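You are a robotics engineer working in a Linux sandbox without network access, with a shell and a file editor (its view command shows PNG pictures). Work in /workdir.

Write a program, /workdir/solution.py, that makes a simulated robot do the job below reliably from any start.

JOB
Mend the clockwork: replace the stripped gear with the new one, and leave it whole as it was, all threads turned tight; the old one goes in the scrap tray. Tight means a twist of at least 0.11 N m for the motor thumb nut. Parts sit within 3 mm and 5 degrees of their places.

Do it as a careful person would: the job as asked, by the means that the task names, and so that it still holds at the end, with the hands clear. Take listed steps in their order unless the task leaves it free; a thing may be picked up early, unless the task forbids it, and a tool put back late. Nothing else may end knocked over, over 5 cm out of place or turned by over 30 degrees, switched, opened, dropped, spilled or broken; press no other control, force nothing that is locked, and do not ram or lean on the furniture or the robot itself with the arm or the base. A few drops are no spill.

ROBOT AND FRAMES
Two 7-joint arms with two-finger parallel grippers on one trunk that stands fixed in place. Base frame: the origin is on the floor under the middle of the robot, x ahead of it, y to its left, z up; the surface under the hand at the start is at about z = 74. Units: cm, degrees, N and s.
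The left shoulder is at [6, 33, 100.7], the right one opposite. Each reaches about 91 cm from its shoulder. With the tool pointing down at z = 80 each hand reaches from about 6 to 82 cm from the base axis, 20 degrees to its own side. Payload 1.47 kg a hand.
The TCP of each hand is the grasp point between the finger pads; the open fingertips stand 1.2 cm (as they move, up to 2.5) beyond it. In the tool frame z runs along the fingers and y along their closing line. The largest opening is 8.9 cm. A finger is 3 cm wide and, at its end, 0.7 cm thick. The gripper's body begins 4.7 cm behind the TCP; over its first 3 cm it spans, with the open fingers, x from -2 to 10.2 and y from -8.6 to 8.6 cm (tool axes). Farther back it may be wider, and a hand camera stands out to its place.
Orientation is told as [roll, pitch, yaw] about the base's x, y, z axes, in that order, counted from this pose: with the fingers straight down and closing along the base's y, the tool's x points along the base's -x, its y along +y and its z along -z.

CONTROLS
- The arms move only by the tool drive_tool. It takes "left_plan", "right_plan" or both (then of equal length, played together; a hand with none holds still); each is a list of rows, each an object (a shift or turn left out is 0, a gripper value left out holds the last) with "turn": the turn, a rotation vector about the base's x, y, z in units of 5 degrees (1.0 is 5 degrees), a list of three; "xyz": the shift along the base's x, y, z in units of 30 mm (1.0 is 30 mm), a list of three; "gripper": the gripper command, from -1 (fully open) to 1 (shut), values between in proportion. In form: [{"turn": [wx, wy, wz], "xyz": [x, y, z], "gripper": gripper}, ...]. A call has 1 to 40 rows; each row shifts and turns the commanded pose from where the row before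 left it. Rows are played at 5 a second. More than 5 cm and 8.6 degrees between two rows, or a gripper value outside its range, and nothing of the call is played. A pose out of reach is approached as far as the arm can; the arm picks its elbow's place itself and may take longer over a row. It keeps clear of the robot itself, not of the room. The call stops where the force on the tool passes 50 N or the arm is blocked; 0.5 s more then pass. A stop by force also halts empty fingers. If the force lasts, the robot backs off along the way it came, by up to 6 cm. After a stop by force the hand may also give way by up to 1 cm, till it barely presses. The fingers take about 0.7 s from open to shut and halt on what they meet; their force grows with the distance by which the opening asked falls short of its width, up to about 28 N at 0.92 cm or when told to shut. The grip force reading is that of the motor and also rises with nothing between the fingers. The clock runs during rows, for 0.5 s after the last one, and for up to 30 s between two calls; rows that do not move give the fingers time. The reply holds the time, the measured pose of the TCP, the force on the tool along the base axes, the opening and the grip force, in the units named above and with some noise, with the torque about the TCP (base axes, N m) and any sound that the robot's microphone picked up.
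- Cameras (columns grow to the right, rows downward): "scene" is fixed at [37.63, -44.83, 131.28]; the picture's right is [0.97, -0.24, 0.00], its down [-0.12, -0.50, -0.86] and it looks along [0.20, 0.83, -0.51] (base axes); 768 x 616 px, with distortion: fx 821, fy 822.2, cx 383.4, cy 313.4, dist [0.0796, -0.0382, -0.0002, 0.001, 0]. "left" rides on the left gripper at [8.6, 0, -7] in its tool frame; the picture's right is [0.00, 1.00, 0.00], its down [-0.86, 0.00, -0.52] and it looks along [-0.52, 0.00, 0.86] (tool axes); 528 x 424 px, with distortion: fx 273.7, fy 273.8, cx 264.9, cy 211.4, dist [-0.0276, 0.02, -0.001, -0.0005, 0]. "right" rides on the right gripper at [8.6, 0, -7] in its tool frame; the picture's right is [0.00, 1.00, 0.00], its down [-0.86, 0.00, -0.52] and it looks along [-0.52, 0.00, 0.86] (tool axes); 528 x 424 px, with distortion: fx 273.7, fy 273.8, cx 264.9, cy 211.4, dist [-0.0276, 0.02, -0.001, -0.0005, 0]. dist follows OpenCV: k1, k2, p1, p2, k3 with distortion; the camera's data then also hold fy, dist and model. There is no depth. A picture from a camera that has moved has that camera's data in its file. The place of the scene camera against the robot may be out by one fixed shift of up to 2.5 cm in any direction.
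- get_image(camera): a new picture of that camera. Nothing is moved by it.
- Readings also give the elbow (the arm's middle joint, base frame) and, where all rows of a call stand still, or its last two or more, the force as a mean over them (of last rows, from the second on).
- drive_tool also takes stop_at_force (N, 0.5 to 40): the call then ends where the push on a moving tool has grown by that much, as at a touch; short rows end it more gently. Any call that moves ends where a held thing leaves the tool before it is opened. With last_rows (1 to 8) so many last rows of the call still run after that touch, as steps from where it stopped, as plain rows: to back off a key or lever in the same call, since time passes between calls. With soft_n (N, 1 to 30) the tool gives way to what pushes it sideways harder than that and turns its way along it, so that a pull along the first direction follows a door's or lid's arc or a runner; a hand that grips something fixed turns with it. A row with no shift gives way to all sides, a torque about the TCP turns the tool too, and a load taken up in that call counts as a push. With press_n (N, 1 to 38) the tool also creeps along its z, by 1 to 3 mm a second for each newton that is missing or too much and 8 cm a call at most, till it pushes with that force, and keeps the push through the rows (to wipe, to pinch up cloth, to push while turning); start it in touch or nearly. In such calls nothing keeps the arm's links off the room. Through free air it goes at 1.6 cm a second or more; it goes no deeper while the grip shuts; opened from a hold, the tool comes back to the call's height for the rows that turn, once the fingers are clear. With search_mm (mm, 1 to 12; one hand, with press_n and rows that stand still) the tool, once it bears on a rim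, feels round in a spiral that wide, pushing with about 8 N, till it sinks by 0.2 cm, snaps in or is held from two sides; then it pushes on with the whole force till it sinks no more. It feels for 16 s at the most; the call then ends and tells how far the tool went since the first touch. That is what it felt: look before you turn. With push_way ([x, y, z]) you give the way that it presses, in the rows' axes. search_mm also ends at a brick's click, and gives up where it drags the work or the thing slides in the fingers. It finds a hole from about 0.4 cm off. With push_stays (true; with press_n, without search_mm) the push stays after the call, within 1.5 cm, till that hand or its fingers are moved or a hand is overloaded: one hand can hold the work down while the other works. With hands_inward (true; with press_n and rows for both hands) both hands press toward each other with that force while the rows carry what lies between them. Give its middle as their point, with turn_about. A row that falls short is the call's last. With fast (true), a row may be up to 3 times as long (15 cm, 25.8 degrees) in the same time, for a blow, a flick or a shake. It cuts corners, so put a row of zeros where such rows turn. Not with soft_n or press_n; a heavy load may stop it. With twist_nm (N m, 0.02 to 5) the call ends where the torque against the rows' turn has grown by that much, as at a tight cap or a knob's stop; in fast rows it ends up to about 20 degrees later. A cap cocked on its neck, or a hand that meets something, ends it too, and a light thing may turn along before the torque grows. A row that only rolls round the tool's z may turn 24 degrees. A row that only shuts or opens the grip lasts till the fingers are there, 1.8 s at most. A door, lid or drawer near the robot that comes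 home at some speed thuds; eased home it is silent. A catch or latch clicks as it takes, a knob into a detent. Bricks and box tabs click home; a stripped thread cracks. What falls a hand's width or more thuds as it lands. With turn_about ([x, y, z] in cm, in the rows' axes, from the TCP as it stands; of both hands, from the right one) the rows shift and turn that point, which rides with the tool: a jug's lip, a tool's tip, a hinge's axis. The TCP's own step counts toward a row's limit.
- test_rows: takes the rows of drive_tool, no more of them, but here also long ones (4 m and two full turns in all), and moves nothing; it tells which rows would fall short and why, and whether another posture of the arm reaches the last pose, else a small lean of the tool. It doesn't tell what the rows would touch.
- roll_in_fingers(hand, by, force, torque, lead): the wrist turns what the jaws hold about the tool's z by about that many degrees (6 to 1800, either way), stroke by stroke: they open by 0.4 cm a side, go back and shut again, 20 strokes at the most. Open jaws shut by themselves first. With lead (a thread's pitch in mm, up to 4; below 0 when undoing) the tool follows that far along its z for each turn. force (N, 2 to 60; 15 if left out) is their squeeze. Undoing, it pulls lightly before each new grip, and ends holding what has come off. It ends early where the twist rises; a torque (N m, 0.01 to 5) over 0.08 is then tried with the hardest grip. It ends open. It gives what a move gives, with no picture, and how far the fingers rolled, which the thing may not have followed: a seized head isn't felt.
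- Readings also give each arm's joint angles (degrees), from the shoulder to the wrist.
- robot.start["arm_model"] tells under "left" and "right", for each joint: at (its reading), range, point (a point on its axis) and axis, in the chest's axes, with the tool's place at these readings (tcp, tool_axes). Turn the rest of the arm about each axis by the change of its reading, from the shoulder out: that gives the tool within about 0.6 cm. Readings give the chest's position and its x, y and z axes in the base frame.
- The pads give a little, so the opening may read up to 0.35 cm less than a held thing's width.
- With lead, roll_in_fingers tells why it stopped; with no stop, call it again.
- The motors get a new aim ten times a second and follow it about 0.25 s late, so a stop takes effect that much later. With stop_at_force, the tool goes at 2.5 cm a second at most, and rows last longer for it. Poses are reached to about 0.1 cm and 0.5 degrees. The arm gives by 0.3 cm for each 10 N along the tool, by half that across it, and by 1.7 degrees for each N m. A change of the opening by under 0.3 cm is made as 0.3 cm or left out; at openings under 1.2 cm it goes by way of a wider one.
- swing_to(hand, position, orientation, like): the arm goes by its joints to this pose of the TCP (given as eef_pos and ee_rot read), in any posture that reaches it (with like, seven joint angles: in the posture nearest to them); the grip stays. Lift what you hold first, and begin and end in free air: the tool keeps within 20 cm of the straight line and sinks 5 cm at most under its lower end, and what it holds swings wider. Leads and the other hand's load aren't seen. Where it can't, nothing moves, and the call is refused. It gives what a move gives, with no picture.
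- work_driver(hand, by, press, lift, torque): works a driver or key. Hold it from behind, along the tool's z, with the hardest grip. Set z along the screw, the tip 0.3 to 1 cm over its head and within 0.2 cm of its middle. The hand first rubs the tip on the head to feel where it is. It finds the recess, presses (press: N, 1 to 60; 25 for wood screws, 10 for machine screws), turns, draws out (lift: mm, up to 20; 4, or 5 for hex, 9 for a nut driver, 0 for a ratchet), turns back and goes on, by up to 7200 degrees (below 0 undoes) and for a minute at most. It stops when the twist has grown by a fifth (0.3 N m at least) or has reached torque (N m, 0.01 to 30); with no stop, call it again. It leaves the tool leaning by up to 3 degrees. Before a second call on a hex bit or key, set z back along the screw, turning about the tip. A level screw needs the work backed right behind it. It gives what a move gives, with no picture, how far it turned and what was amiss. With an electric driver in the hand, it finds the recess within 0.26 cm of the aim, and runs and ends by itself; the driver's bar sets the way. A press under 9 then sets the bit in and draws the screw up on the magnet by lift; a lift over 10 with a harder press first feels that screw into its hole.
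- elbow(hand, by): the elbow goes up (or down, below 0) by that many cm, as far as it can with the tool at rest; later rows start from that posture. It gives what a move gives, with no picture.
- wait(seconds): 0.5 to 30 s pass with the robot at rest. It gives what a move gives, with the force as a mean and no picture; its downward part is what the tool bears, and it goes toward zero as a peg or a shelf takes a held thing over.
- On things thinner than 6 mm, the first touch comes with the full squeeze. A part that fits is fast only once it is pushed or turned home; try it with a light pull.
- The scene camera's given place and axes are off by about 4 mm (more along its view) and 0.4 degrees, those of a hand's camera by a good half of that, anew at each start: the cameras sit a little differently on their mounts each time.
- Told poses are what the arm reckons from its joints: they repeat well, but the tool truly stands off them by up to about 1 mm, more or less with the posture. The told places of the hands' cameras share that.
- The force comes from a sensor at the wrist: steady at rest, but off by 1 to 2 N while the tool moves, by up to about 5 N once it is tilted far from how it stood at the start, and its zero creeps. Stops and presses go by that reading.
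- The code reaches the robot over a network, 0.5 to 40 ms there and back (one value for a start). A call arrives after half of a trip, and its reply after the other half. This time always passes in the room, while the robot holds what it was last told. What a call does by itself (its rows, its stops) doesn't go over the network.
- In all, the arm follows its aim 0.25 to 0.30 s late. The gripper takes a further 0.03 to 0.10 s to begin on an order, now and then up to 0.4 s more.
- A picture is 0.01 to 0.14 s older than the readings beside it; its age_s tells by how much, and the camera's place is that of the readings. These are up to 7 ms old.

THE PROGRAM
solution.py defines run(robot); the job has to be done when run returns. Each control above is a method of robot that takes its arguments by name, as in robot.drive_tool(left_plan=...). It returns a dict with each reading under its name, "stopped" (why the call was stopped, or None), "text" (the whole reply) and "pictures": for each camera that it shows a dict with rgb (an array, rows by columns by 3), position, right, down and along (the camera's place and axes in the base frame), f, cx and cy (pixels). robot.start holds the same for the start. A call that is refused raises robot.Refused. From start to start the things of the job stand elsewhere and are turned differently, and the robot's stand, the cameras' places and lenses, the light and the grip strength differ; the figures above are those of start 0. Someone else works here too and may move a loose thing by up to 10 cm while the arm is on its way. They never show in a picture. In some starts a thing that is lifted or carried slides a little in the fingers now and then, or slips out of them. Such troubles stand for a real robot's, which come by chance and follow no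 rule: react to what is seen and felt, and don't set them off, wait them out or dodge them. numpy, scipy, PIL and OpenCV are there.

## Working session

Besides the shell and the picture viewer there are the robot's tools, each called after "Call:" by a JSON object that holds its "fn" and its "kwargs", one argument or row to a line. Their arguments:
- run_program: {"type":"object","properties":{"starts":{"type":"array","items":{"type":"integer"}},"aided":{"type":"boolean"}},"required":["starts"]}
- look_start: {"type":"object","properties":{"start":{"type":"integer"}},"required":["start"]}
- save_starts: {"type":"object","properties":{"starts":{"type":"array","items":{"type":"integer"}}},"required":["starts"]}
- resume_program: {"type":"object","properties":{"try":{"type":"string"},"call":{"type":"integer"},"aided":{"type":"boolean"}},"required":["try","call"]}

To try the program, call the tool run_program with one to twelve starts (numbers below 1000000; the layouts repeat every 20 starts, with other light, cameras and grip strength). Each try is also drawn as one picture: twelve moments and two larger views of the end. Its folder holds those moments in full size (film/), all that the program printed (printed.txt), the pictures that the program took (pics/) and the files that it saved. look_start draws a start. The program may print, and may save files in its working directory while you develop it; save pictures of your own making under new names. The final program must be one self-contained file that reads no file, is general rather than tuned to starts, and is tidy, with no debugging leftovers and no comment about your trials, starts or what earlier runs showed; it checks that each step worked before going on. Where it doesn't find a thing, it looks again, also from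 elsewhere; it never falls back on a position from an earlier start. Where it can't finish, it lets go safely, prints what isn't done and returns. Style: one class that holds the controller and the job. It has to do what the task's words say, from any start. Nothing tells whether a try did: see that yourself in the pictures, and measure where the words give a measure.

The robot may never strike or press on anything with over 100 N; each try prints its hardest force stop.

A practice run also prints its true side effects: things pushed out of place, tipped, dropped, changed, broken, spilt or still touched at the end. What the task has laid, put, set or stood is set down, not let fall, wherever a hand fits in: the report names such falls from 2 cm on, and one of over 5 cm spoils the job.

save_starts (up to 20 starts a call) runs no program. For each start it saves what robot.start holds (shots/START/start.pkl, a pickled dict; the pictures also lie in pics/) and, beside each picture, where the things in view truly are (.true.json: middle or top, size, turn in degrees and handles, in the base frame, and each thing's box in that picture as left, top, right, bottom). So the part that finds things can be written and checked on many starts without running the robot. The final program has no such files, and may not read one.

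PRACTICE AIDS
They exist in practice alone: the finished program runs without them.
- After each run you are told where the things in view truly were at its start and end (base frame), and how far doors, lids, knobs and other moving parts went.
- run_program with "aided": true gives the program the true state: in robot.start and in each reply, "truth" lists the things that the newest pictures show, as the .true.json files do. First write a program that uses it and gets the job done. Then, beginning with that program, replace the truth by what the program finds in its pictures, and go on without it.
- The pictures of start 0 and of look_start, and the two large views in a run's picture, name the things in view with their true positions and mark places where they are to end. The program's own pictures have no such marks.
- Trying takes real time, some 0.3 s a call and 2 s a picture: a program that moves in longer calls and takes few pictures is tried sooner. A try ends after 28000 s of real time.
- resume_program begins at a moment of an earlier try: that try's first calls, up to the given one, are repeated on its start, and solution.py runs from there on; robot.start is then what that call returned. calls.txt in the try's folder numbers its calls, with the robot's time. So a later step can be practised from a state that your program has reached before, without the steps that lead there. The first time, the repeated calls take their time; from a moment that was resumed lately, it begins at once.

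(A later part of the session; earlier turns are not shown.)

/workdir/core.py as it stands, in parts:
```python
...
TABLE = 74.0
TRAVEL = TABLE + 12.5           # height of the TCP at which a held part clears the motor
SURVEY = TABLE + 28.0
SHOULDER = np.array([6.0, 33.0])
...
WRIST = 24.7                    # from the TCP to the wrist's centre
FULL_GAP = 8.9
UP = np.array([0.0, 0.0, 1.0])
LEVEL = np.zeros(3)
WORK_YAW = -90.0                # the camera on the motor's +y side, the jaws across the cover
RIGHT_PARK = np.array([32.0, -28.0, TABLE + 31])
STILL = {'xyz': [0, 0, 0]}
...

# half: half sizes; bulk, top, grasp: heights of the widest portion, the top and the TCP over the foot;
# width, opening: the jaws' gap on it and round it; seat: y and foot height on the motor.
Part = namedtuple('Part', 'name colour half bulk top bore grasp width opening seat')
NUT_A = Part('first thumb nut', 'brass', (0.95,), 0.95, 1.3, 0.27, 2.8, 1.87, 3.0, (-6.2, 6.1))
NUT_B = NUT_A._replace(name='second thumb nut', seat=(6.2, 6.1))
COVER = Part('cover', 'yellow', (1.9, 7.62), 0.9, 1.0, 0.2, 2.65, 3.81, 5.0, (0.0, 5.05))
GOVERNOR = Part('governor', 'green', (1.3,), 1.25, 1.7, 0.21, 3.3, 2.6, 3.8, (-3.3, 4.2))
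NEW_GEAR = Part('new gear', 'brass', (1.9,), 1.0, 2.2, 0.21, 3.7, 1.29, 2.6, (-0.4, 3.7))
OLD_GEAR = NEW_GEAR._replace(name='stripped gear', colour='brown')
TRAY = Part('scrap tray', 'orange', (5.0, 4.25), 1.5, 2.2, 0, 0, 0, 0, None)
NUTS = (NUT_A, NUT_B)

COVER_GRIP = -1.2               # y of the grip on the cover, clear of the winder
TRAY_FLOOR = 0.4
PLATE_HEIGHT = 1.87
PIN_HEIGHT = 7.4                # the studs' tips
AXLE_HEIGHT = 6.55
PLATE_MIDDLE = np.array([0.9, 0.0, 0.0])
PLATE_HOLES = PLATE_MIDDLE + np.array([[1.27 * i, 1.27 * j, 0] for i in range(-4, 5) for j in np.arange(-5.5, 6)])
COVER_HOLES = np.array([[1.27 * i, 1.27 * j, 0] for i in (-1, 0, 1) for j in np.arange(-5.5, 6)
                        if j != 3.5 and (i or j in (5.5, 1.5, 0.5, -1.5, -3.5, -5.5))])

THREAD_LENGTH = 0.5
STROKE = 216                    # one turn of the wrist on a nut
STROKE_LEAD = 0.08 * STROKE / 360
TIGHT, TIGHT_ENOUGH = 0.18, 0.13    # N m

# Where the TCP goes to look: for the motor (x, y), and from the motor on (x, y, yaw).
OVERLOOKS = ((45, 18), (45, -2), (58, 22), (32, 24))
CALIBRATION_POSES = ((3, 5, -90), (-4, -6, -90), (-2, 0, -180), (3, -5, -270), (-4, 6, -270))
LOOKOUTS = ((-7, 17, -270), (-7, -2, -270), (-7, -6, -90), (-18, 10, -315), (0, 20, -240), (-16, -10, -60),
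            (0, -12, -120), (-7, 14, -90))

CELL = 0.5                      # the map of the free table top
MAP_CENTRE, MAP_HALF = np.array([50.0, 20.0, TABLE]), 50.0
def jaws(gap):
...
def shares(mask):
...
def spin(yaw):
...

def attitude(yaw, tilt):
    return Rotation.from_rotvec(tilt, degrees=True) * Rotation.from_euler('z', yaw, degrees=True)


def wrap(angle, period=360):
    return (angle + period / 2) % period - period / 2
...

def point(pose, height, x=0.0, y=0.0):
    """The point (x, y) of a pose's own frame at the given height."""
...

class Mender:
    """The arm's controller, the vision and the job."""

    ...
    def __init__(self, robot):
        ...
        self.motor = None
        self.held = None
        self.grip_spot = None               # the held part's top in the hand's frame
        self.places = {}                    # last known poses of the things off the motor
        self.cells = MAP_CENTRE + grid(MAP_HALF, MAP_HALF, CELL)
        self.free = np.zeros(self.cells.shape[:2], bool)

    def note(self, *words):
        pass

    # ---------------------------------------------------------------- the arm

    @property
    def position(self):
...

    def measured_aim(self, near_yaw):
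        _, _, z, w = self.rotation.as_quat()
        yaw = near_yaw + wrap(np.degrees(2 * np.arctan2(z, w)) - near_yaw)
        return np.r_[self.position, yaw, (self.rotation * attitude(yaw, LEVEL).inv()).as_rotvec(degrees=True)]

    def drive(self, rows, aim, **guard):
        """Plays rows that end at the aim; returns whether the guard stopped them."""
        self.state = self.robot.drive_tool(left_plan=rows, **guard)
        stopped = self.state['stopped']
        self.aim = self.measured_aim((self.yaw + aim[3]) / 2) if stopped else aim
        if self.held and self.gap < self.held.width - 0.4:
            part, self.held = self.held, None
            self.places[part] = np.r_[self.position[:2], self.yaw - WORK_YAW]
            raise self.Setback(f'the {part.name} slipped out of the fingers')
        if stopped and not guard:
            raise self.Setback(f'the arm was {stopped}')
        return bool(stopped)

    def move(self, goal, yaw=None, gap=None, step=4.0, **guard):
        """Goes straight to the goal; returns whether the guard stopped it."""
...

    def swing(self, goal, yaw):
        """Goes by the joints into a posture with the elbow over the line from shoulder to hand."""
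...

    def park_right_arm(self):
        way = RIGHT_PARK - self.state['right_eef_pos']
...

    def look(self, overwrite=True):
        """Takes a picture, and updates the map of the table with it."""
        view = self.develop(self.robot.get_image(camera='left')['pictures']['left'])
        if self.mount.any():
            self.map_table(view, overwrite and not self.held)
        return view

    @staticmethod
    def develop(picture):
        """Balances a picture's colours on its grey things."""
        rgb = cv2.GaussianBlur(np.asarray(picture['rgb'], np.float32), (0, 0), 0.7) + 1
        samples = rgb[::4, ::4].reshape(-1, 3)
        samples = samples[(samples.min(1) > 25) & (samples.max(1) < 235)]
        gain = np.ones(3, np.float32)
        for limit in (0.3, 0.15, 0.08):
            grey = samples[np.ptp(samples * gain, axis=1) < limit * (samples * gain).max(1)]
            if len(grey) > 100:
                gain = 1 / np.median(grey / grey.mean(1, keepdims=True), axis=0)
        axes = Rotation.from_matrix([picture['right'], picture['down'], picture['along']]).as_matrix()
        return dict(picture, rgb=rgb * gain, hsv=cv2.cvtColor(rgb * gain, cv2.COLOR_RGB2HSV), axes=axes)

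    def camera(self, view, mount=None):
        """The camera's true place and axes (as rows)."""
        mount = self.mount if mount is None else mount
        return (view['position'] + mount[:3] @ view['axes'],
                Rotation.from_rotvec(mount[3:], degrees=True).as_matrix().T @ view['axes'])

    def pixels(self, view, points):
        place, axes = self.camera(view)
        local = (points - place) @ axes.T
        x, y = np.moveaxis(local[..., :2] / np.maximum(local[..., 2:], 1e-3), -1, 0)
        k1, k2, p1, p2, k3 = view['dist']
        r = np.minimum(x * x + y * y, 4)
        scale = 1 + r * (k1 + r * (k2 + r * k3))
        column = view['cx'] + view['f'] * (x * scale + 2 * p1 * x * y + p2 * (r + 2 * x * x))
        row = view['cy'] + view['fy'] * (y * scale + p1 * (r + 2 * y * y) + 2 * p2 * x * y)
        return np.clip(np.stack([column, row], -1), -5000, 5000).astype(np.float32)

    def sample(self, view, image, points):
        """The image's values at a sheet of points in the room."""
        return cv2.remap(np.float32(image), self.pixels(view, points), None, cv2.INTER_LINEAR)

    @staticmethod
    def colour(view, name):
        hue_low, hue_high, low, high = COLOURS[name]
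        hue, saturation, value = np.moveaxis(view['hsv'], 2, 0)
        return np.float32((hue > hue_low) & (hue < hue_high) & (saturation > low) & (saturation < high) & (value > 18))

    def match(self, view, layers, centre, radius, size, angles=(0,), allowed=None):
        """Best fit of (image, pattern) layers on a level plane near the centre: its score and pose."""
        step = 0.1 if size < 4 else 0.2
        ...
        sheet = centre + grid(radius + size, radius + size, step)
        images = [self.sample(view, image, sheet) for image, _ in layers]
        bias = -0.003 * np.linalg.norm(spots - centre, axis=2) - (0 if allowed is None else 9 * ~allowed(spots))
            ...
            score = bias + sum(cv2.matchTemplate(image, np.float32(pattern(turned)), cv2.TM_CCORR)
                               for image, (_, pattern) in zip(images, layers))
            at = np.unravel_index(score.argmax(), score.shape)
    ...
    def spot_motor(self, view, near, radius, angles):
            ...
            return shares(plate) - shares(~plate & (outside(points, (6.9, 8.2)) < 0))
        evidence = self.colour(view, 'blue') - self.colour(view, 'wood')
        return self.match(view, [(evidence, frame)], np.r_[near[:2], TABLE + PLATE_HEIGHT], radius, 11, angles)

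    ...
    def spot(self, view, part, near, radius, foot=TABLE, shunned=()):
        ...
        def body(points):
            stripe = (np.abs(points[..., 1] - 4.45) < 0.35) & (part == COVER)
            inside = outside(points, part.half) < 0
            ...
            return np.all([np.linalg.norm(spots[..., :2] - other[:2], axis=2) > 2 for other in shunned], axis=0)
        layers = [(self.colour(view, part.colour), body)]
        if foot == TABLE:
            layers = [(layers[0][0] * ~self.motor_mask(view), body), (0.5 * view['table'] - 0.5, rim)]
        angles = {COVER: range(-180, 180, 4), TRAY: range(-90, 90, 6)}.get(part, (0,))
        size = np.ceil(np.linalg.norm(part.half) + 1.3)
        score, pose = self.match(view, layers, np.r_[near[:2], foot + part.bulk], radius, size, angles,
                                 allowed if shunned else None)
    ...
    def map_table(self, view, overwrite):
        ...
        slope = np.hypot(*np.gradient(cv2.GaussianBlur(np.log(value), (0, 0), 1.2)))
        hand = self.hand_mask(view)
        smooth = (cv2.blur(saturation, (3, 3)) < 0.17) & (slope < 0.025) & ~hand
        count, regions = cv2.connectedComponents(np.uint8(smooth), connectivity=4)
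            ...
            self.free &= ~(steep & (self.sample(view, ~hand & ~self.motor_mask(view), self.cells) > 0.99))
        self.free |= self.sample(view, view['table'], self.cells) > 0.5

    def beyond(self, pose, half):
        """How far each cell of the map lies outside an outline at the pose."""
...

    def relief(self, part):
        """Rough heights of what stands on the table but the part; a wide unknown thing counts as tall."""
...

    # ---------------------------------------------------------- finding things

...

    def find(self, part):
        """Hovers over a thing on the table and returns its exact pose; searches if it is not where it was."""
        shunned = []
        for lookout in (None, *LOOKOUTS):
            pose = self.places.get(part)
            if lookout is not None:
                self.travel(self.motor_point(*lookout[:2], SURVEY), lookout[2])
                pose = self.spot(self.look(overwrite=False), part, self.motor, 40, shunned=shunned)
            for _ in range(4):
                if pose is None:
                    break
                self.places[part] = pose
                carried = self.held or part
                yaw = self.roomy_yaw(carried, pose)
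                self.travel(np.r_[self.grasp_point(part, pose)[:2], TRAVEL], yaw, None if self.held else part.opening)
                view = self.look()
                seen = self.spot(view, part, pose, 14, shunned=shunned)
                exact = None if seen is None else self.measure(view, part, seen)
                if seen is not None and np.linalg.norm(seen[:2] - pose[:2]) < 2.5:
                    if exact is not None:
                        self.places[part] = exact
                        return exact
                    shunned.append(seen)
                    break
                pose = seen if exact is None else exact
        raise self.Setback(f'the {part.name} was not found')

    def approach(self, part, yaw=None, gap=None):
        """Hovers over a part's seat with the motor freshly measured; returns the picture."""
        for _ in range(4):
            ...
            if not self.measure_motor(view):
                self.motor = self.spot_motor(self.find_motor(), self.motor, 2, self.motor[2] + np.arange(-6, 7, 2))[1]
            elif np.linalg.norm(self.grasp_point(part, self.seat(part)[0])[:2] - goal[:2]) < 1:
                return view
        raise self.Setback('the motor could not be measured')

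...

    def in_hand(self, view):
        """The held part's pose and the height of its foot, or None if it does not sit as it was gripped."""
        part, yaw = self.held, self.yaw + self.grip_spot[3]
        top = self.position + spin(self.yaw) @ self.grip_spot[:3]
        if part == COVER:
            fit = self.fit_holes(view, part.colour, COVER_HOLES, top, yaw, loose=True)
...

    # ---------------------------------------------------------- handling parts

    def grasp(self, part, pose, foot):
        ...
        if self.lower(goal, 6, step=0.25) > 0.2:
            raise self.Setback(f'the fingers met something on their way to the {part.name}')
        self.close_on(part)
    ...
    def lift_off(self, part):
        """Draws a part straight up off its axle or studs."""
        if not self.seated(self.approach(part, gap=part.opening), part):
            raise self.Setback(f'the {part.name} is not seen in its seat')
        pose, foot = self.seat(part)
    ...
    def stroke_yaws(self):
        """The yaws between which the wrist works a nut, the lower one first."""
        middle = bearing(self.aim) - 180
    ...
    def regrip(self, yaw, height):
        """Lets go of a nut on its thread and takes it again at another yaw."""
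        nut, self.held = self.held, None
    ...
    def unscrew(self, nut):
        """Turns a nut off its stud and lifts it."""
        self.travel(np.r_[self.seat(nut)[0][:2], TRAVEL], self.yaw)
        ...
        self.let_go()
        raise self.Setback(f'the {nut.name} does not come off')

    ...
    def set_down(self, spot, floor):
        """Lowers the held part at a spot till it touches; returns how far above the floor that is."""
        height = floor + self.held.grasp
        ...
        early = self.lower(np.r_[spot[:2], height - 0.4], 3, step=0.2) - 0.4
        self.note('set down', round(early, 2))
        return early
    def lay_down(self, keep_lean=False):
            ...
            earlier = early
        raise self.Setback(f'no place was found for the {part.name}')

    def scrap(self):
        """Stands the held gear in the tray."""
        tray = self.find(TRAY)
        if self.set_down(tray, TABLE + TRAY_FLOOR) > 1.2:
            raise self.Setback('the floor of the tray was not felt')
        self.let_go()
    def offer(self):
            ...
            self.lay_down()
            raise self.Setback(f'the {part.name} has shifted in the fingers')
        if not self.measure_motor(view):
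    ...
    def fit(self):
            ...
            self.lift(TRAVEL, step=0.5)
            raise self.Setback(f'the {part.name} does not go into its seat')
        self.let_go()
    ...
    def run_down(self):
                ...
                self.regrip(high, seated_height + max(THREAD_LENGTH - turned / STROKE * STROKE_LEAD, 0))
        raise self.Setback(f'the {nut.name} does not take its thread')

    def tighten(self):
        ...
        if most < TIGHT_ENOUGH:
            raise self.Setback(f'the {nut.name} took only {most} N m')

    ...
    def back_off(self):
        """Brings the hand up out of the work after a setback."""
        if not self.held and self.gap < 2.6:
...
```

View /workdir/v/a.png

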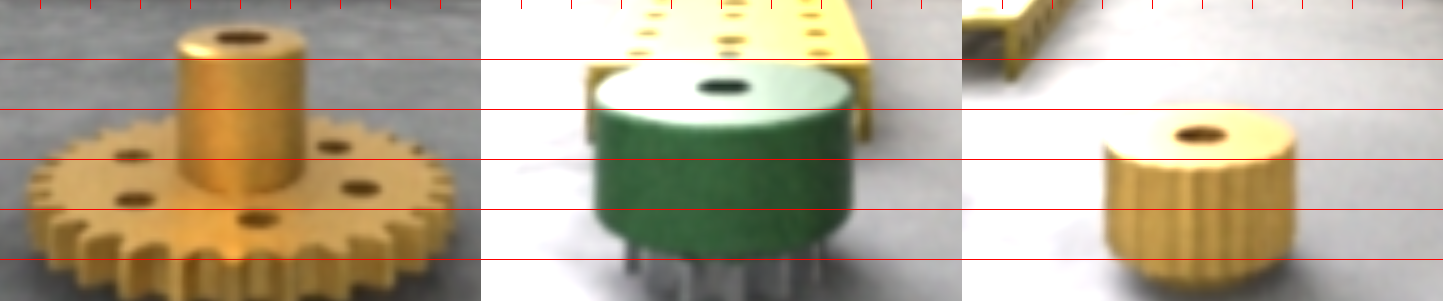

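View /workdir/v/b.png

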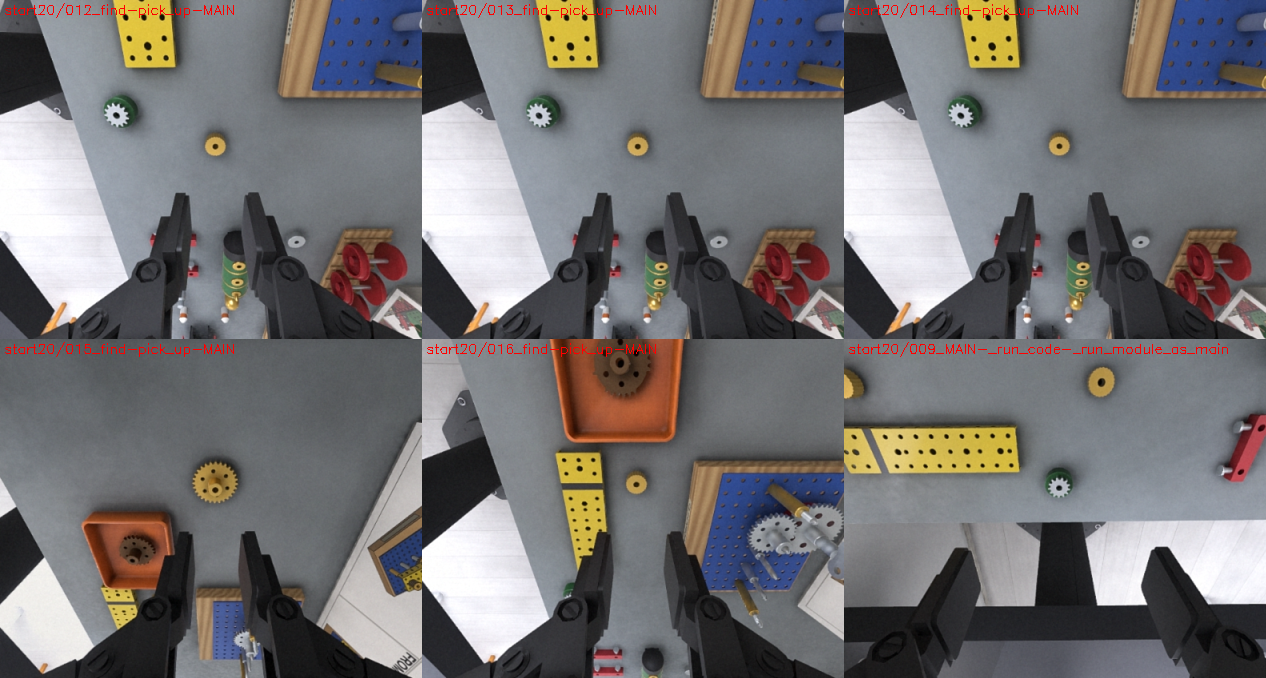

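```bash
cd /workdir && ls runs/014_start20/pics | tail -12; python3 - <<'E'
import cv2,glob,numpy as np
fs=sorted(glob.glob('runs/014_start20/pics/*left*.png')+glob.glob('runs/014_start20/pics/*left*.jpg'))
print(len(fs))
ims=[cv2.imread(f) for f in (fs[-5],fs[-3],fs[-1])]
cv2.imwrite('v/a.png',np.hstack(ims))
E
```

```text
289_left.json
289_left.png
300_left.json
300_left.png
302_left.json
302_left.png
312_left.json
312_left.png
314_left.json
314_left.png
325_left.json
325_left.png
20
```

View /workdir/v/a.png

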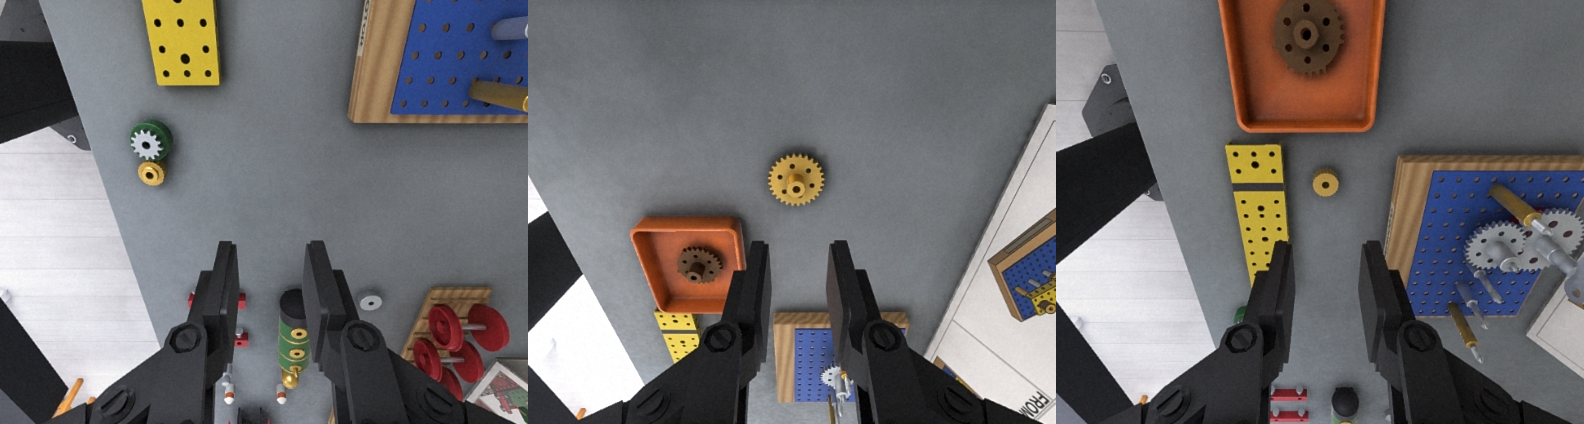

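```bash
cd /workdir && cat > t6.py <<'E'
from t5 import *
print([len(L(f)['truth']) for f in sorted(glob.glob('runs/014_start20/*.pkl'))])
p=L(glob.glob('runs/014_start20/004*.pkl')[0])['pictures']['scene']; print({k:np.round(p[k],2) for k in ('position','right','down','along')})
ims=[]
for f in ('runs/014_start20/009*.pkl','runs/014_start20/012*.pkl'):
    o,m,v=load(glob.glob(f)[0]); R=m.rotation.as_matrix()@np.diag([-1,1,-1])
    g=grid(4,4,0.0125); loc=np.stack([g[...,1],0*g[...,0]+m.gap/2,g[...,0]],-1)
    im=np.clip(m.sample(v,v['rgb'],m.position+loc@R.T)*2.2,0,255).astype(np.uint8)[...,::-1].copy()
    for k in range(-4,5):
        cv2.line(im,(320+80*k,0),(320+80*k,640),(0,0,255 if k else 0),1); cv2.line(im,(0,320+80*k),(640,320+80*k),(0,0,255 if k else 0),1)
    ims.append(im); print(m.gap)
cv2.imwrite('v/a.png',np.hstack(ims))
E
python3 t6.py
```

```text
[16, 16, 16, 16, 16, 16, 16, 16, 16, 16, 16, 16, 16, 16, 0, 0]
{'position': array([ 38.86,  -6.65, 163.54]), 'right': array([ 0.9 , -0.45,  0.  ]), 'down': array([-0.4 , -0.8 , -0.46]), 'along': array([ 0.2 ,  0.41, -0.89])}
8.85
2.97
```

View /workdir/v/a.png

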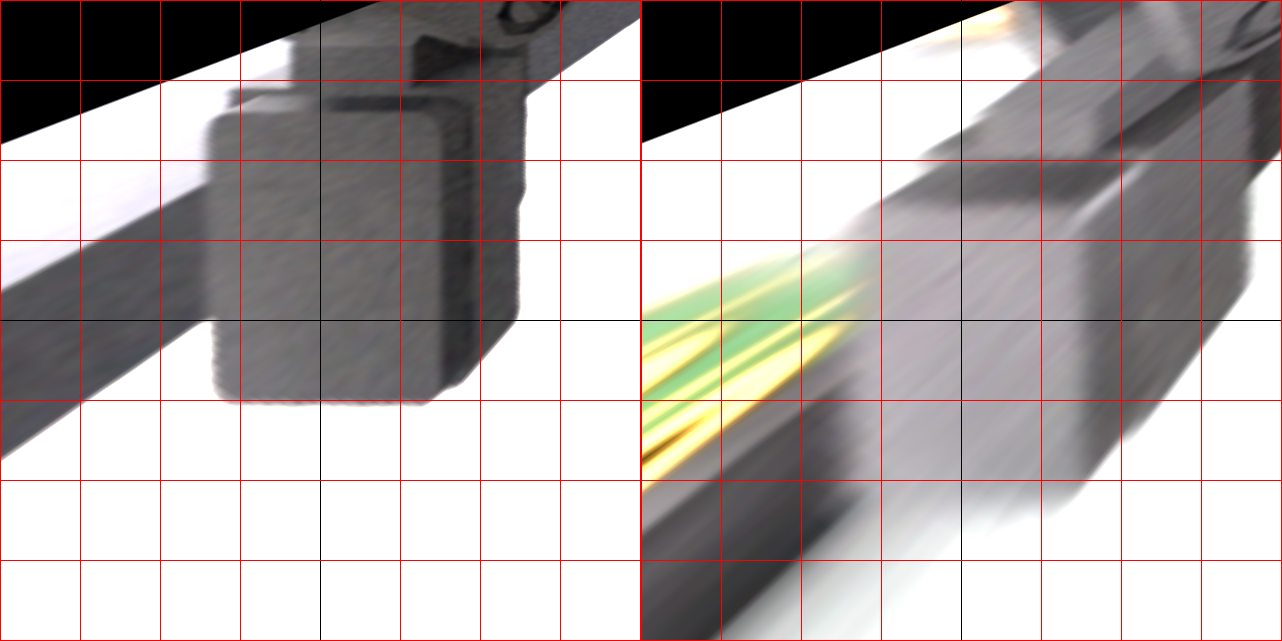

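```bash
cd /workdir && cat > t7.py <<'E'
from t5 import *
from kin import Kin
K=Kin(L('shots/0/start.pkl'),'left'); F=np.diag([-1.,1,-1])
def ik(goal,yaw,phi,q0,w=0.02):
    R=(Rotation.from_euler('z',yaw,degrees=True)*Rotation.from_euler('y',phi,degrees=True)).as_matrix()@F
    def e(q):
        p,r,P,A=K.fk(q); return np.r_[p-goal,Rotation.from_matrix(r@R.T).as_rotvec()*30,w*0.1*(q-q0)]
    s=least_squares(e,np.clip(q0,K.rng[:,0]+1,K.rng[:,1]-1),bounds=K.rng.T); return s.x,np.abs(s.fun[:6]).max()
for x,y in ((33,14),(43,14),(53,14),(45,-3),(55,30)):
  for yaw in (-90,-120,-290):
    g=np.array([x,y,77.]); q=np.array([-bearing(g),10,0,120,0,60,yaw+180-bearing(g)]); 
    for phi in range(0,71,10): q,err=ik(g,yaw,phi,q)
    p,r,P,A=K.fk(q); print((x,y),yaw,q.round(0),'err %.1f'%err,'elbow',P[3].round(0),'wrist',P[5].round(0),'j6axis',A[5].round(1))
E
python3 t7.py
```

```text
(33, 14) -90 [ 58.  43.  -0. 109. -30.  95. 165.] err 0.0 elbow [ 19.  13. 119.] wrist [31. -7. 92.] j6axis [1.  0.1 0.2]
(33, 14) -120 [ 63.  34.   5. 127. -51.  84. 166.] err 0.0 elbow [ 15.  15. 122.] wrist [21. -3. 92.] j6axis [ 0.9 -0.4  0.2]
(33, 14) -290 [   9.   28.  -11.  141.   68.   79. -170.] err 0.0 elbow [ 24.  31. 124.] wrist [39. 34. 92.] j6axis [-0.9  0.4 -0.2]
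(43, 14) -90 [ 58.  51. -10.  94. -33.  95. 153.] err 0.0 elbow [ 21.  12. 115.] wrist [40. -7. 92.] j6axis [0.9 0.2 0.4]
(43, 14) -120 [ 67.  39. -12. 119. -54.  76. 156.] err 0.0 elbow [ 16.  13. 120.] wrist [30. -2. 92.] j6axis [ 0.9 -0.3  0.4]
(43, 14) -290 [ -13.   37.   12.  122.   58.   74. -157.] err 0.0 elbow [ 28.  37. 121.] wrist [47. 35. 92.] j6axis [-0.8  0.4 -0.4]
(53, 14) -90 [ 54.  64. -18.  72. -32.  97. 141.] err 0.0 elbow [ 24.  11. 109.] wrist [48. -7. 91.] j6axis [0.8 0.2 0.6]
(53, 14) -120 [ 69.  49. -26. 106. -51.  68. 144.] err 0.0 elbow [ 17.  10. 116.] wrist [39. -2. 91.] j6axis [ 0.8 -0.2  0.6]
(53, 14) -290 [ -22.   51.   24.  100.   46.   73. -143.] err 0.0 elbow [ 31.  41. 115.] wrist [56. 35. 91.] j6axis [-0.7  0.5 -0.6]
(45, -3) -90 [ 67.  91. -43.  23.  -1. 124. 132.] err 1.3 elbow [21.  7. 96.] wrist [ 38. -23.  91.] j6axis [0.7 0.3 0.7]
(45, -3) -120 [ 79.  63. -21.  76. -36.  89. 138.] err 0.0 elbow [ 13.   6. 110.] wrist [ 30. -19.  91.] j6axis [ 0.8 -0.2  0.6]
(45, -3) -290 [ -13.   49.   37.  114.   60.   51. -145.] err 0.0 elbow [ 31.  36. 117.] wrist [48. 18. 91.] j6axis [-0.7  0.5 -0.5]
(55, 30) -90 [ 45.  51. -21.  98. -44.  78. 144.] err 0.0 elbow [ 26.  16. 115.] wrist [51.  9. 91.] j6axis [0.8 0.2 0.6]
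(55, 30) -120 [ 59.  42. -32. 124. -71.  53. 154.] err 0.0 elbow [ 20.  15. 120.] wrist [42. 14. 92.] j6axis [ 0.9 -0.3  0.4]
(55, 30) -290 [ -32.   58.   18.   84.   36.   90. -143.] err 0.0 elbow [ 30.  46. 112.] wrist [58. 51. 91.] j6axis [-0.7  0.5 -0.6]
```

```bash
cd /workdir && cp core.py core_v1.py && python3 - <<'E'
s=open('core.py').read()
def rep(a,b,n=1):
    global s
    assert s.count(a)==n,(s.count(a),a)
    s=s.replace(a,b)
def between(a,b,new):
    global s
    i=s.index(a); j=s.index(b,i); s=s[:i]+new+s[j:]

rep("""FULL_GAP = 8.9
""","""FULL_GAP = 8.9
SLACK = 1.2                     # by so much the jaws open wider than a part, and are asked to shut narrower
WRIST_RANGE = (-125, 160)       # yaws of the tool, counted from the middle of the last joint's range
PITCHES = np.arange(-25, 71, 5)     # at which a part can be set down; above 0 the camera is raised
""")
between("# half: half sizes;","COVER_GRIP = ","""# half: half sizes; bulk, top, grasp: heights of the widest portion, the top and the TCP over the foot;
# width: the jaws' gap on it; profile: radius, top and whether it has the part's colour, from the foot up;
# seat: y and foot height on the motor; shelf: where to park it, in the motor's frame.
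Part = namedtuple('Part', 'name colour half bulk top bore grasp width profile seat shelf')
NUT_A = Part('first thumb nut', 'brass', (0.95,), 0.75, 1.3, 0.27, 2.8, 1.87,
             ((0.55, 0.2, True), (0.95, 1.3, True)), (-6.2, 6.1), (-1, -14))
NUT_B = NUT_A._replace(name='second thumb nut', seat=(6.2, 6.1), shelf=(-8, -14))
COVER = Part('cover', 'yellow', (1.9, 7.62), 0.9, 1.0, 0.2, 2.65, 3.81, (), (0.0, 5.05), (-18.5, -2))
GOVERNOR = Part('governor', 'green', (1.3,), 1.15, 1.7, 0.21, 3.3, 2.6,
                ((0.9, 0.6, False), (1.3, 1.7, True)), (-3.3, 4.2), (-11.5, -2))
NEW_GEAR = Part('new gear', 'brass', (1.97,), 0.45, 2.2, 0.21, 3.7, 1.29,
                ((0.65, 0.2, True), (1.97, 0.7, True), (0.65, 2.2, True)), (-0.4, 3.7), (-11.5, 5))
OLD_GEAR = NEW_GEAR._replace(name='stripped gear', colour='brown')
TRAY = Part('scrap tray', 'orange', (5.0, 4.25), 1.5, 2.2, 0, 0, 0, (), None, None)
NUTS = (NUT_A, NUT_B)

# How a part sits in the hand: the jaws' gap, and its bulk's middle and its rotation in the hand's frame.
Grip = namedtuple('Grip', 'width middle turn')

# What stays on the motor: x, y, half sizes, lowest and highest height, whether it is of brass.
FIXTURES = (
    (0, 0, (7.0, 8.2), 0, 1.9, False),                                          # base
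    (0, -6.2, (0.55,), 1.9, 6.0, True), (0, 6.2, (0.55,), 1.9, 6.0, True),      # posts
    (0, -6.2, (0.25,), 6.0, 7.4, False), (0, 6.2, (0.25,), 6.0, 7.4, False),    # studs
    (0, -0.4, (0.45,), 1.9, 3.7, True), (0, -0.4, (0.2,), 3.7, 6.55, False),    # the gear's axle
    (0, -3.3, (0.4,), 1.9, 6.55, False),                                        # the governor's axle
    (0, 2.6, (2.1,), 3.2, 4.6, False), (0, 2.6, (0.7,), 4.6, 6.55, False),      # steel gear
    (3.8, 2.6, (2.8,), 1.9, 4.2, False), (3.8, 2.6, (1.75,), 4.2, 8.1, False),  # barrel and winder
)

""")
rep("""# Where the TCP goes to look: for the motor (x, y), and from the motor on (x, y, yaw).
""","""# Where the TCP goes to look: for the motor (x, y), and from the motor on (x, y and the tool's yaw).
""")
rep("""            (0, -12, -120), (-7, 14, -90))
""","""            (0, -12, -120), (-7, 14, -90))
SEARCH_SITES = ((-3, 0), (-14, -13), (-14, 14), (3, 20), (3, -14), (-12, 26))
""")
between("def attitude(yaw, tilt):","def wrap(",'''def about(axis, angle):
    return Rotation.from_euler(axis, angle, degrees=True)


def attitude(yaw, tilt):
    """The tool's rotation for a yaw and then a tilt, which is a level rotation vector."""
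    return Rotation.from_rotvec(tilt, degrees=True) * about('z', yaw)


def yaw_and_tilt(rotation, near_yaw):
    _, _, z, w = rotation.as_quat()
    yaw = near_yaw + wrap(np.degrees(2 * np.arctan2(z, w)) - near_yaw)
    return yaw, (rotation * about('z', -yaw)).as_rotvec(degrees=True)


''')
rep('''def point(pose, height''','''def wrist_angle(place, yaw):
    """About where the last joint stands when the tool is over a place at a yaw."""
    return yaw + 180 - bearing(place)


def point(pose, height''')
rep('''class Mender:
''','''def prism(half, low, high):
    """The corners of a drum or a box about the z axis."""
    outline = ([half[0] * spin(angle)[:2, 0] for angle in range(0, 360, 18)] if len(half) == 1
               else [(x * half[0], y * half[1]) for x in (-1, 1) for y in (-1, 1)])
    return np.array([[x, y, z] for z in (low, high) for x, y in outline])


def sections(part):
    """Half sizes, foot, top and whether it has the part's colour, for each section of a part."""
    if not part.profile:
        return [(part.half, 0, part.top, True)]
    feet = [0] + [top for _, top, _ in part.profile]
    return [((radius,), foot, top, coloured) for foot, (radius, top, coloured) in zip(feet, part.profile)]


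def pieces(part):
    """A part's convex pieces about its bulk's middle, from the foot up, and whether each has its colour."""
    shapes = [(prism(half, foot, top), coloured) for half, foot, top, coloured in sections(part)]
    if part == COVER:
        shapes.append((prism((1.9, 0.4), part.top, part.top) + [0, STRIPE, 0], False))
    else:
        foot, top = ((prism((part.bore,), z, z), False) for z in (0, part.top))
        shapes = [foot, *shapes, top]
    return [(corners - part.bulk * UP, coloured) for corners, coloured in shapes]


def hull(part):
    """Points on the outside of a part, about its bulk's middle."""
    if part == COVER:
        return np.vstack([prism((1.9, y), 0, part.top) for y in np.linspace(1, 7.62, 4)]) - part.bulk * UP
    return np.vstack([corners for corners, coloured in pieces(part)[1:-1]])


def fingertip(gap):
    """How far the fingers reach beyond the TCP."""
    return 2.5 - 1.35 * (gap / FULL_GAP) ** 2


def hand_shape(width):
    """Points on the hand as it shuts on a part; its frame has z toward the wrist and the camera at -x."""
    tip, jaw = fingertip(width), (width + SLACK) / 2
    side = [(x, y, rise - tip) for x in np.linspace(-1.5, 1.5, 5)
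            for rise, thickness in ((0, 0.7), (1.2, 1.0), (2.4, 1.5)) for y in (width / 2, jaw + 0.1, jaw + thickness)]
    side += [(x, jaw + y, z) for x in (-1.9, 0, 1.9) for y, z in ((0, 2.0), (2.5, 2.0), (3.5, 3.5), (5, 4.7))]
    side += [(x, 2.2, 4.7) for x in (-10.2, -7.5, -5, 2)] + [(3.8, 3.0, z) for z in (9, 14, 19, 24)]
    return np.vstack([side, np.multiply(side, [1, -1, 1])])


class Mender:
''')
rep("""TRAY_FLOOR = 0.4
""","""STRIPE = 4.45                   # y of its dark stripe
TRAY_FLOOR = 0.4
""")
rep("np.abs(points[..., 1] - 4.45) < 0.35","np.abs(points[..., 1] - STRIPE) < 0.35")
between("        self.held = None\n        self.grip_spot","    def note(",'''        self.held = None
        self.grip = None
        self.fitted = {*NUTS, COVER, GOVERNOR, OLD_GEAR}
        self.places = {}                    # poses of the things that stand upright on the table
        self.astray = {}                    # where parts that lie anyhow were last
        self.setbacks = 0                   # in the present step
        self.view = None                    # the latest picture
        self.cells = MAP_CENTRE + grid(MAP_HALF, MAP_HALF, CELL)
        self.free = np.zeros(self.cells.shape[:2], bool)
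        self.bare = self.free.copy()        # the cells that were ever seen free

''')
between("    def measured_aim(","    def move(",'''    def measured_aim(self, near_yaw):
        yaw, tilt = yaw_and_tilt(self.rotation, near_yaw)
        return np.r_[self.position, yaw, tilt]

    def drive(self, rows, aim, **guard):
        """Plays rows that end at the aim; returns whether the guard stopped them."""
        self.state = self.robot.drive_tool(left_plan=rows, **guard)
        stopped = self.state['stopped']
        self.aim = self.measured_aim((self.yaw + aim[3]) / 2) if stopped else aim
        if self.held and (self.gap < self.grip.width - 0.4 or 'left the tool' in (stopped or '')):
            part, self.held = self.held, None
            self.lose(part, self.position)
            raise self.Setback(f'the {part.name} slipped out of the fingers')
        if stopped and not guard:
            raise self.Setback(f'the arm was {stopped}')
        return bool(stopped)

''')
between("    def swing(self","    def park_right_arm",'''    @staticmethod
    def elbow_wish(goal, yaw):
        """The y at which the elbow stays clear of whatever is to the left, however the wrist turns next."""
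        return 0.8 * SHOULDER[1] + 0.2 * goal[1] - 3 - 0.04 * wrist_angle(goal, yaw)

    def posture(self, goal, yaw):
        """Joint angles that reach a pose with the elbow where it is wished."""
        model, wanted = self.robot.start['arm_model']['left'], attitude(yaw, self.lean)
        tool = Rotation.from_matrix(np.transpose(model['tool_axes'])) * about('y', 180)

        def errors(angles):
            turn, shift, joints = Rotation.identity(), np.array(self.state['chest position']), []
            for pivot, axis, change in zip(np.array(model['point']), np.array(model['axis']), angles - model['at']):
                joints.append(turn.apply(pivot) + shift)
                turn = turn * Rotation.from_rotvec(axis * change, degrees=True)
                shift = joints[-1] - turn.apply(pivot)
            return np.r_[turn.apply(model['tcp']) + shift - goal, 30 * (turn * tool * wanted.inv()).as_rotvec(),
                         0.1 * (joints[3][1] - self.elbow_wish(goal, yaw))]
        low, high = np.transpose(model['range']) + [[10], [-10]]
        guess = np.clip([40 - bearing(goal), 20, -30, 115, 0, 65, wrist_angle(goal, yaw)], low + 1, high - 1)
        return least_squares(errors, guess, bounds=(low, high), max_nfev=40).x

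    def swing(self, goal, yaw):
        """Goes by the joints into a good posture at a pose in free air."""
        try:
            self.state = self.robot.swing_to(
                hand='left', position=list(goal), like=list(self.posture(goal, yaw)),
                orientation=list(attitude(yaw, self.lean).as_euler('xyz', degrees=True)))
        except self.robot.Refused as refusal:
            print('the posture was kept:', refusal)
            return
        self.aim = self.measured_aim(yaw)

    def tuck_elbow(self):
        """Takes a better posture if the elbow has wandered outward and the hand is empty."""
        goal = self.aim[:3].copy()
        if not self.held and self.state['left_elbow'][1] > self.elbow_wish(goal, self.yaw) + 5:
            self.lift(max(goal[2], TRAVEL + 6))
            self.swing(self.aim[:3], self.yaw)
            self.move(goal)

    def travel(self, goal, yaw, gap=None):
        """Goes over the top of everything to a goal at least as high, leaning if it is far."""
        if self.aim[2] < TRAVEL - 0.2:
            self.lift(TRAVEL)
        way = goal[:2] - SHOULDER
        lean = np.degrees(np.arcsin(np.clip((np.linalg.norm(way) - UPRIGHT_REACH) / WRIST, 0, 0.5)))
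        self.lean = lean * np.array([way[1], -way[0], 0]) / np.linalg.norm(way)
        self.move(goal, yaw, gap)
        self.tuck_elbow()

''')
between("    def look(self","    @staticmethod\n    def develop",'''    def look(self, overwrite=True):
        """Takes a picture, and updates the map of the table with it."""
        self.view = self.develop(self.robot.get_image(camera='left')['pictures']['left'])
        self.view['hand'] = self.hand_mask(self.view)
        if self.mount.any():
            self.map_table(self.view, overwrite and not self.held and not self.astray)
        return self.view

''')
rep('''    def match(self, view, layers, centre, radius, size, angles=(0,), allowed=None):
        """Best fit of (image, pattern) layers''','''    def match(self, layers, centre, radius, size, angles=(0,), allowed=None):
        """Best fit of (view, image, pattern) layers''')
rep("for image, _ in layers]","for view, image, _ in layers]")
rep("for image, (_, pattern) in zip(images, layers))","for image, (_, _, pattern) in zip(images, layers))")
rep("self.match(view, [(evidence, frame)], np","self.match([(view, evidence, frame)], np")
rep('''        layers = [(self.colour(view, part.colour), body)]
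        if foot == TABLE:
            layers = [(layers[0][0] * ~self.motor_mask(view), body), (0.5 * view['table'] - 0.5, rim)]
''','''        colour = self.colour(view, part.colour)
        layers = [(view, colour, body)]
        if foot == TABLE:
            layers = [(view, colour * ~self.motor_mask(view), body), (view, 0.5 * view['table'] - 0.5, rim)]
''')
rep("self.match(view, layers, np.r_[near[:2], foot","self.match(layers, np.r_[near[:2], foot")
rep('''        hand = self.hand_mask(view)
''','''        hand = view['hand']
''')
rep('''        self.free |= self.sample(view, view['table'], self.cells) > 0.5
''','''        self.free |= self.sample(view, view['table'], self.cells) > 0.5
        self.bare |= self.free
''')
between("    def relief(self","    # ---------------------------------------------------------- finding",'''    def solids(self, but):
        """Pose, half sizes, lowest and highest z and whether it is brassy, for all that is known but one part."""
        solids = [(np.r_[point(self.motor, 0, x, y)[:2], self.motor[2]], half, TABLE + low, TABLE + high, brass)
                  for x, y, half, low, high, brass in FIXTURES]
        standing = [(part, *self.seat(part)) for part in self.fitted]
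        for part, pose, foot in standing + [(part, pose, TABLE) for part, pose in self.places.items()]:
            if part != but:
                solids += [(pose, half, foot + low, foot + high, part.colour in ('brass', 'brown'))
                           for half, low, high, _ in sections(part)]
        return solids

    def relief(self):
        """Guessed heights of the unknown things on the table; a wide one counts as tall."""
        unknown = ~self.free
        for pose, half in [(self.motor, (7, 8.2))] + [(pose, part.half) for part, pose in self.places.items()]:
            unknown &= self.beyond(pose, half) > 1.2
        brink = (np.cumsum(self.bare, axis=0) == 0) & self.bare.any(0)
        depth = CELL * cv2.distanceTransform(np.uint8(unknown & ~brink), cv2.DIST_L2, 3)
        heights = np.minimum(unknown * (1 + 4 * depth), 25)
        return cv2.dilate(np.float32(heights), cv2.getStructuringElement(cv2.MORPH_ELLIPSE, (7, 7)))

    @staticmethod
    def cell_of(points):
        """The indices of the map's cells under points."""
        cells = np.round((points[..., :2] - MAP_CENTRE[:2] + MAP_HALF) / CELL).astype(int)
        return tuple(np.moveaxis(np.clip(cells, 0, round(2 * MAP_HALF / CELL)), -1, 0))

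    def crowding(self, points, part, margin):
        """How far each set of points, come straight down, would run into the table or anything but the part."""
        depth = np.maximum(TABLE + self.relief()[self.cell_of(points)] - points[..., 2], 0)
        for pose, half, _, top, _ in self.solids(part):
            distance = outside((points - point(pose, 0)) @ spin(pose[2]), half)
            if half == TRAY.half:
                top = np.where(distance < -0.8 - margin, TABLE + TRAY_FLOOR, top)
            depth = np.maximum(depth, np.minimum(margin - distance, top + 0.1 - points[..., 2]))
        return depth.max(-1) + 3 * depth.mean(-1)

    def roomy_yaw(self, part, pose):
        """The yaw at which the hand has most room at a thing on the table, and how crowded it is then."""
        yaws = pose[2] + WORK_YAW + np.arange(-540, 540, 180 if part == COVER else 15)
        yaws = np.array([yaw for yaw in yaws if WRIST_RANGE[0] < wrist_angle(pose, yaw) < WRIST_RANGE[1]])
        hand = hand_shape(part.width)
        points = self.grasp_point(part, pose) + np.array([hand @ spin(yaw).T for yaw in yaws])
        tight, loose = (self.crowding(points, part, margin) for margin in (0.2, 1.0))
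        best = np.argmin(5 * tight + loose + 0.004 * np.abs(yaws - self.work_yaw()))
        return yaws[best], tight[best]

    def parking_place(self, part, points, wrist, shunned):
        """A free place for a part and the hand, given as points and the wrist's place over the part's middle."""
        wish = point(self.motor, TABLE, *part.shelf)
        spots = wish + grid(22, 36, 1).reshape(-1, 3)
        reach = [np.linalg.norm((spots + offset)[:, :2] - SHOULDER, axis=1) for offset in (0, wrist)]
        spots = spots[(np.min(reach, 0) > 25) & (np.max(reach, 0) < UPRIGHT_REACH - 3) & self.free[self.cell_of(spots)]]
        cost = 20 * self.crowding(spots[:, None] + points, part, 1.5) + np.linalg.norm(spots - wish, axis=1)
        cost += np.maximum(wish[0] - spots[:, 0], 0)
        for other in shunned:
            cost += 100 * (np.linalg.norm(spots - other, axis=1) < 6)
        return spots[cost.argmin()]

''')
between("    def find(self, part):","    def approach(",'''    def find(self, part):
        """Hovers over a thing on the table and returns its exact pose; searches if it is not where it was."""
        shunned, carried = [], self.held or (OLD_GEAR if part == TRAY else part)
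        for lookout in (None, *LOOKOUTS):
            pose = self.places.get(part)
            if lookout is not None:
                self.travel(self.motor_point(*lookout[:2], SURVEY), lookout[2])
                pose = self.spot(self.look(overwrite=False), part, self.motor, 40, shunned=shunned)
            for _ in range(4):
                if pose is None:
                    break
                self.places[part] = pose
                self.travel(np.r_[self.grasp_point(part, pose)[:2], TRAVEL], self.roomy_yaw(carried, pose)[0],
                            None if self.held else carried.width + SLACK)
                view = self.look()
                seen = self.spot(view, part, pose, 14, shunned=shunned)
                exact = None if seen is None else self.measure(view, part, seen)
                if seen is not None and np.linalg.norm(seen[:2] - pose[:2]) < 2.5:
                    if exact is not None:
                        self.places[part] = exact
                        return exact
                    shunned.append(seen)
                    break
                pose = seen if exact is None else exact
        if part != TRAY:
            self.lose(part, self.places.get(part, self.motor))
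        raise self.Setback(f'the {part.name} was not found standing on the table')

''')
rep("""                self.motor = self.spot_motor(self.find_motor(), self.motor, 2, self.motor[2] + np.arange(-6, 7, 2))[1]
""","""                self.travel(self.motor_point(-4, 0, SURVEY), WORK_YAW)
                score, pose = self.spot_motor(self.look(overwrite=False), self.motor, 20, range(-180, 180, 4))
                self.motor = pose if score > 0.4 else self.motor
""")
rep('''        part, yaw = self.held, self.yaw + self.grip_spot[3]
        top = self.position + spin(self.yaw) @ self.grip_spot[:3]
''','''        part, pose = self.held, self.held_pose()
        top, yaw = point(pose, self.position[2] + self.grip.middle[2] - part.bulk + part.top), pose[2]
''')
rep('''    def in_hand(self, view):''','''    def held_pose(self):
        """The pose of the part that the upright hand holds, going by the grip."""
        middle = self.position + spin(self.yaw) @ self.grip.middle
        return np.r_[middle[:2], yaw_and_tilt(about('z', self.yaw) * self.grip.turn, 0)[0]]

    def in_hand(self, view):''')
i=s.index("    # ---------------------------------------------------------- handling parts")
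s=s[:i]+open('/dev/stdin').read() if False else s[:i]
open('core_a.py','w').write(s)
E
cat > core_b.py <<'E'
    # ---------------------------------------------------------- handling parts

    def lose(self, part, near):
        """Notes that it is no longer known how a part lies."""
        self.fitted.discard(part)
        self.places.pop(part, None)
        self.astray[part] = np.array(near[:2])

    def grasp(self, part, pose, foot):
        """Comes down round an upright part and shuts the jaws on it."""
        goal = self.grasp_point(part, pose, foot)
        self.move(np.r_[goal[:2], min(self.aim[2], foot + part.top + 3.8)], gap=part.width + SLACK)
        if self.lower(goal, 6, step=0.25) > 0.2:
            self.lose(part, pose)
            raise self.Setback(f'the fingers met something on their way to the {part.name}')
        middle = (point(pose, foot + part.bulk) - self.position) @ spin(self.yaw)
        turn = about('z', 90 if wrap(pose[2] - self.yaw) > 0 else -90)
        self.close_on(part, Grip(part.width, middle * [1, 0, 1], turn))

    def close_on(self, part, grip):
        self.set_jaws(grip.width - SLACK)
        if abs(self.gap - grip.width) > 0.3:
            gap = self.gap
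            self.lose(part, self.position)
            self.set_jaws(max(gap, grip.width) + SLACK)
            raise self.Setback(f'the jaws shut to {gap} cm on the {part.name}')
        self.held, self.grip = part, grip

    def let_go(self):
        """Opens the jaws and draws back."""
        self.held = None
        self.set_jaws(self.grip.width + SLACK)
        self.lift(self.aim[2] + 2, step=1)
        self.lift(max(TRAVEL, self.aim[2]))

    def draw_up(self, height):
        """Lifts the held part slowly; puts it back and returns False if it drags something along."""
        start, rest = self.aim[2], self.force[2]
        for goal in (start + 0.3, start + 0.8, height):
            self.lift(max(goal, self.aim[2]), step=0.3)
            if rest - self.force[2] > 2.0:
                self.lift(start, step=0.3)
                return False
        self.fitted.discard(self.held)
        return True

    def take_seated(self, part, yaw=None):
        """Grasps a part where it sits on the motor."""
        view = self.approach(part, yaw, part.width + SLACK)
        pose, foot = self.seat(part)
        if not self.seated(view, part) and not self.setbacks:
            self.lose(part, pose)
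            raise self.Setback(f'the {part.name} is not seen in its seat')
        self.grasp(part, pose, foot)

    def lift_off(self, part):
        """Draws a part straight up off its axle or studs."""
        self.take_seated(part)
        if not self.draw_up(TABLE + (PIN_HEIGHT if part == COVER else AXLE_HEIGHT) + part.grasp + 0.4):
            self.let_go()
            raise self.Setback(f'the {part.name} sticks')

    def stroke_yaws(self, nut):
        """The yaws between which the wrist works a nut, the lower one first."""
        middle = bearing(self.seat(nut)[0]) - 180 + 10
        return middle - STROKE / 2, middle + STROKE / 2

    def regrip(self, yaw, height):
        """Lets go of a nut on its thread and takes it again at another yaw."""
        nut, self.held = self.held, None
        rise = {'xyz': [0, 0, (height - self.aim[2]) / 3]}
        self.aim[2] = height
        self.roll(yaw - self.yaw, before=[jaws(nut.width + 0.75)], after=[rise, STILL])
        self.close_on(nut, self.grip)

    def unscrew(self, nut):
        """Turns a nut off its stud and lifts it."""
        low, high = self.stroke_yaws(nut)
        self.take_seated(nut, low)
        for stroke in range(1, 19):
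            self.roll(high - low)
            rise = stroke * STROKE_LEAD
            if rise > THREAD_LENGTH and self.draw_up(TABLE + PIN_HEIGHT + nut.grasp + 0.4):
                return
            self.regrip(low, self.seat(nut)[1] + nut.grasp + min(rise, THREAD_LENGTH))
        self.let_go()
        raise self.Setback(f'the {nut.name} does not come off')

    def handy(self, part, pose):
        """Whether the upright hand can take a part that stands at the pose."""
        return np.linalg.norm(pose[:2] - SHOULDER) < UPRIGHT_REACH and self.roomy_yaw(part, pose)[1] < 0.15

    def pick_up(self, part):
        """Takes a part that stands on the table."""
        pose = self.find(part)
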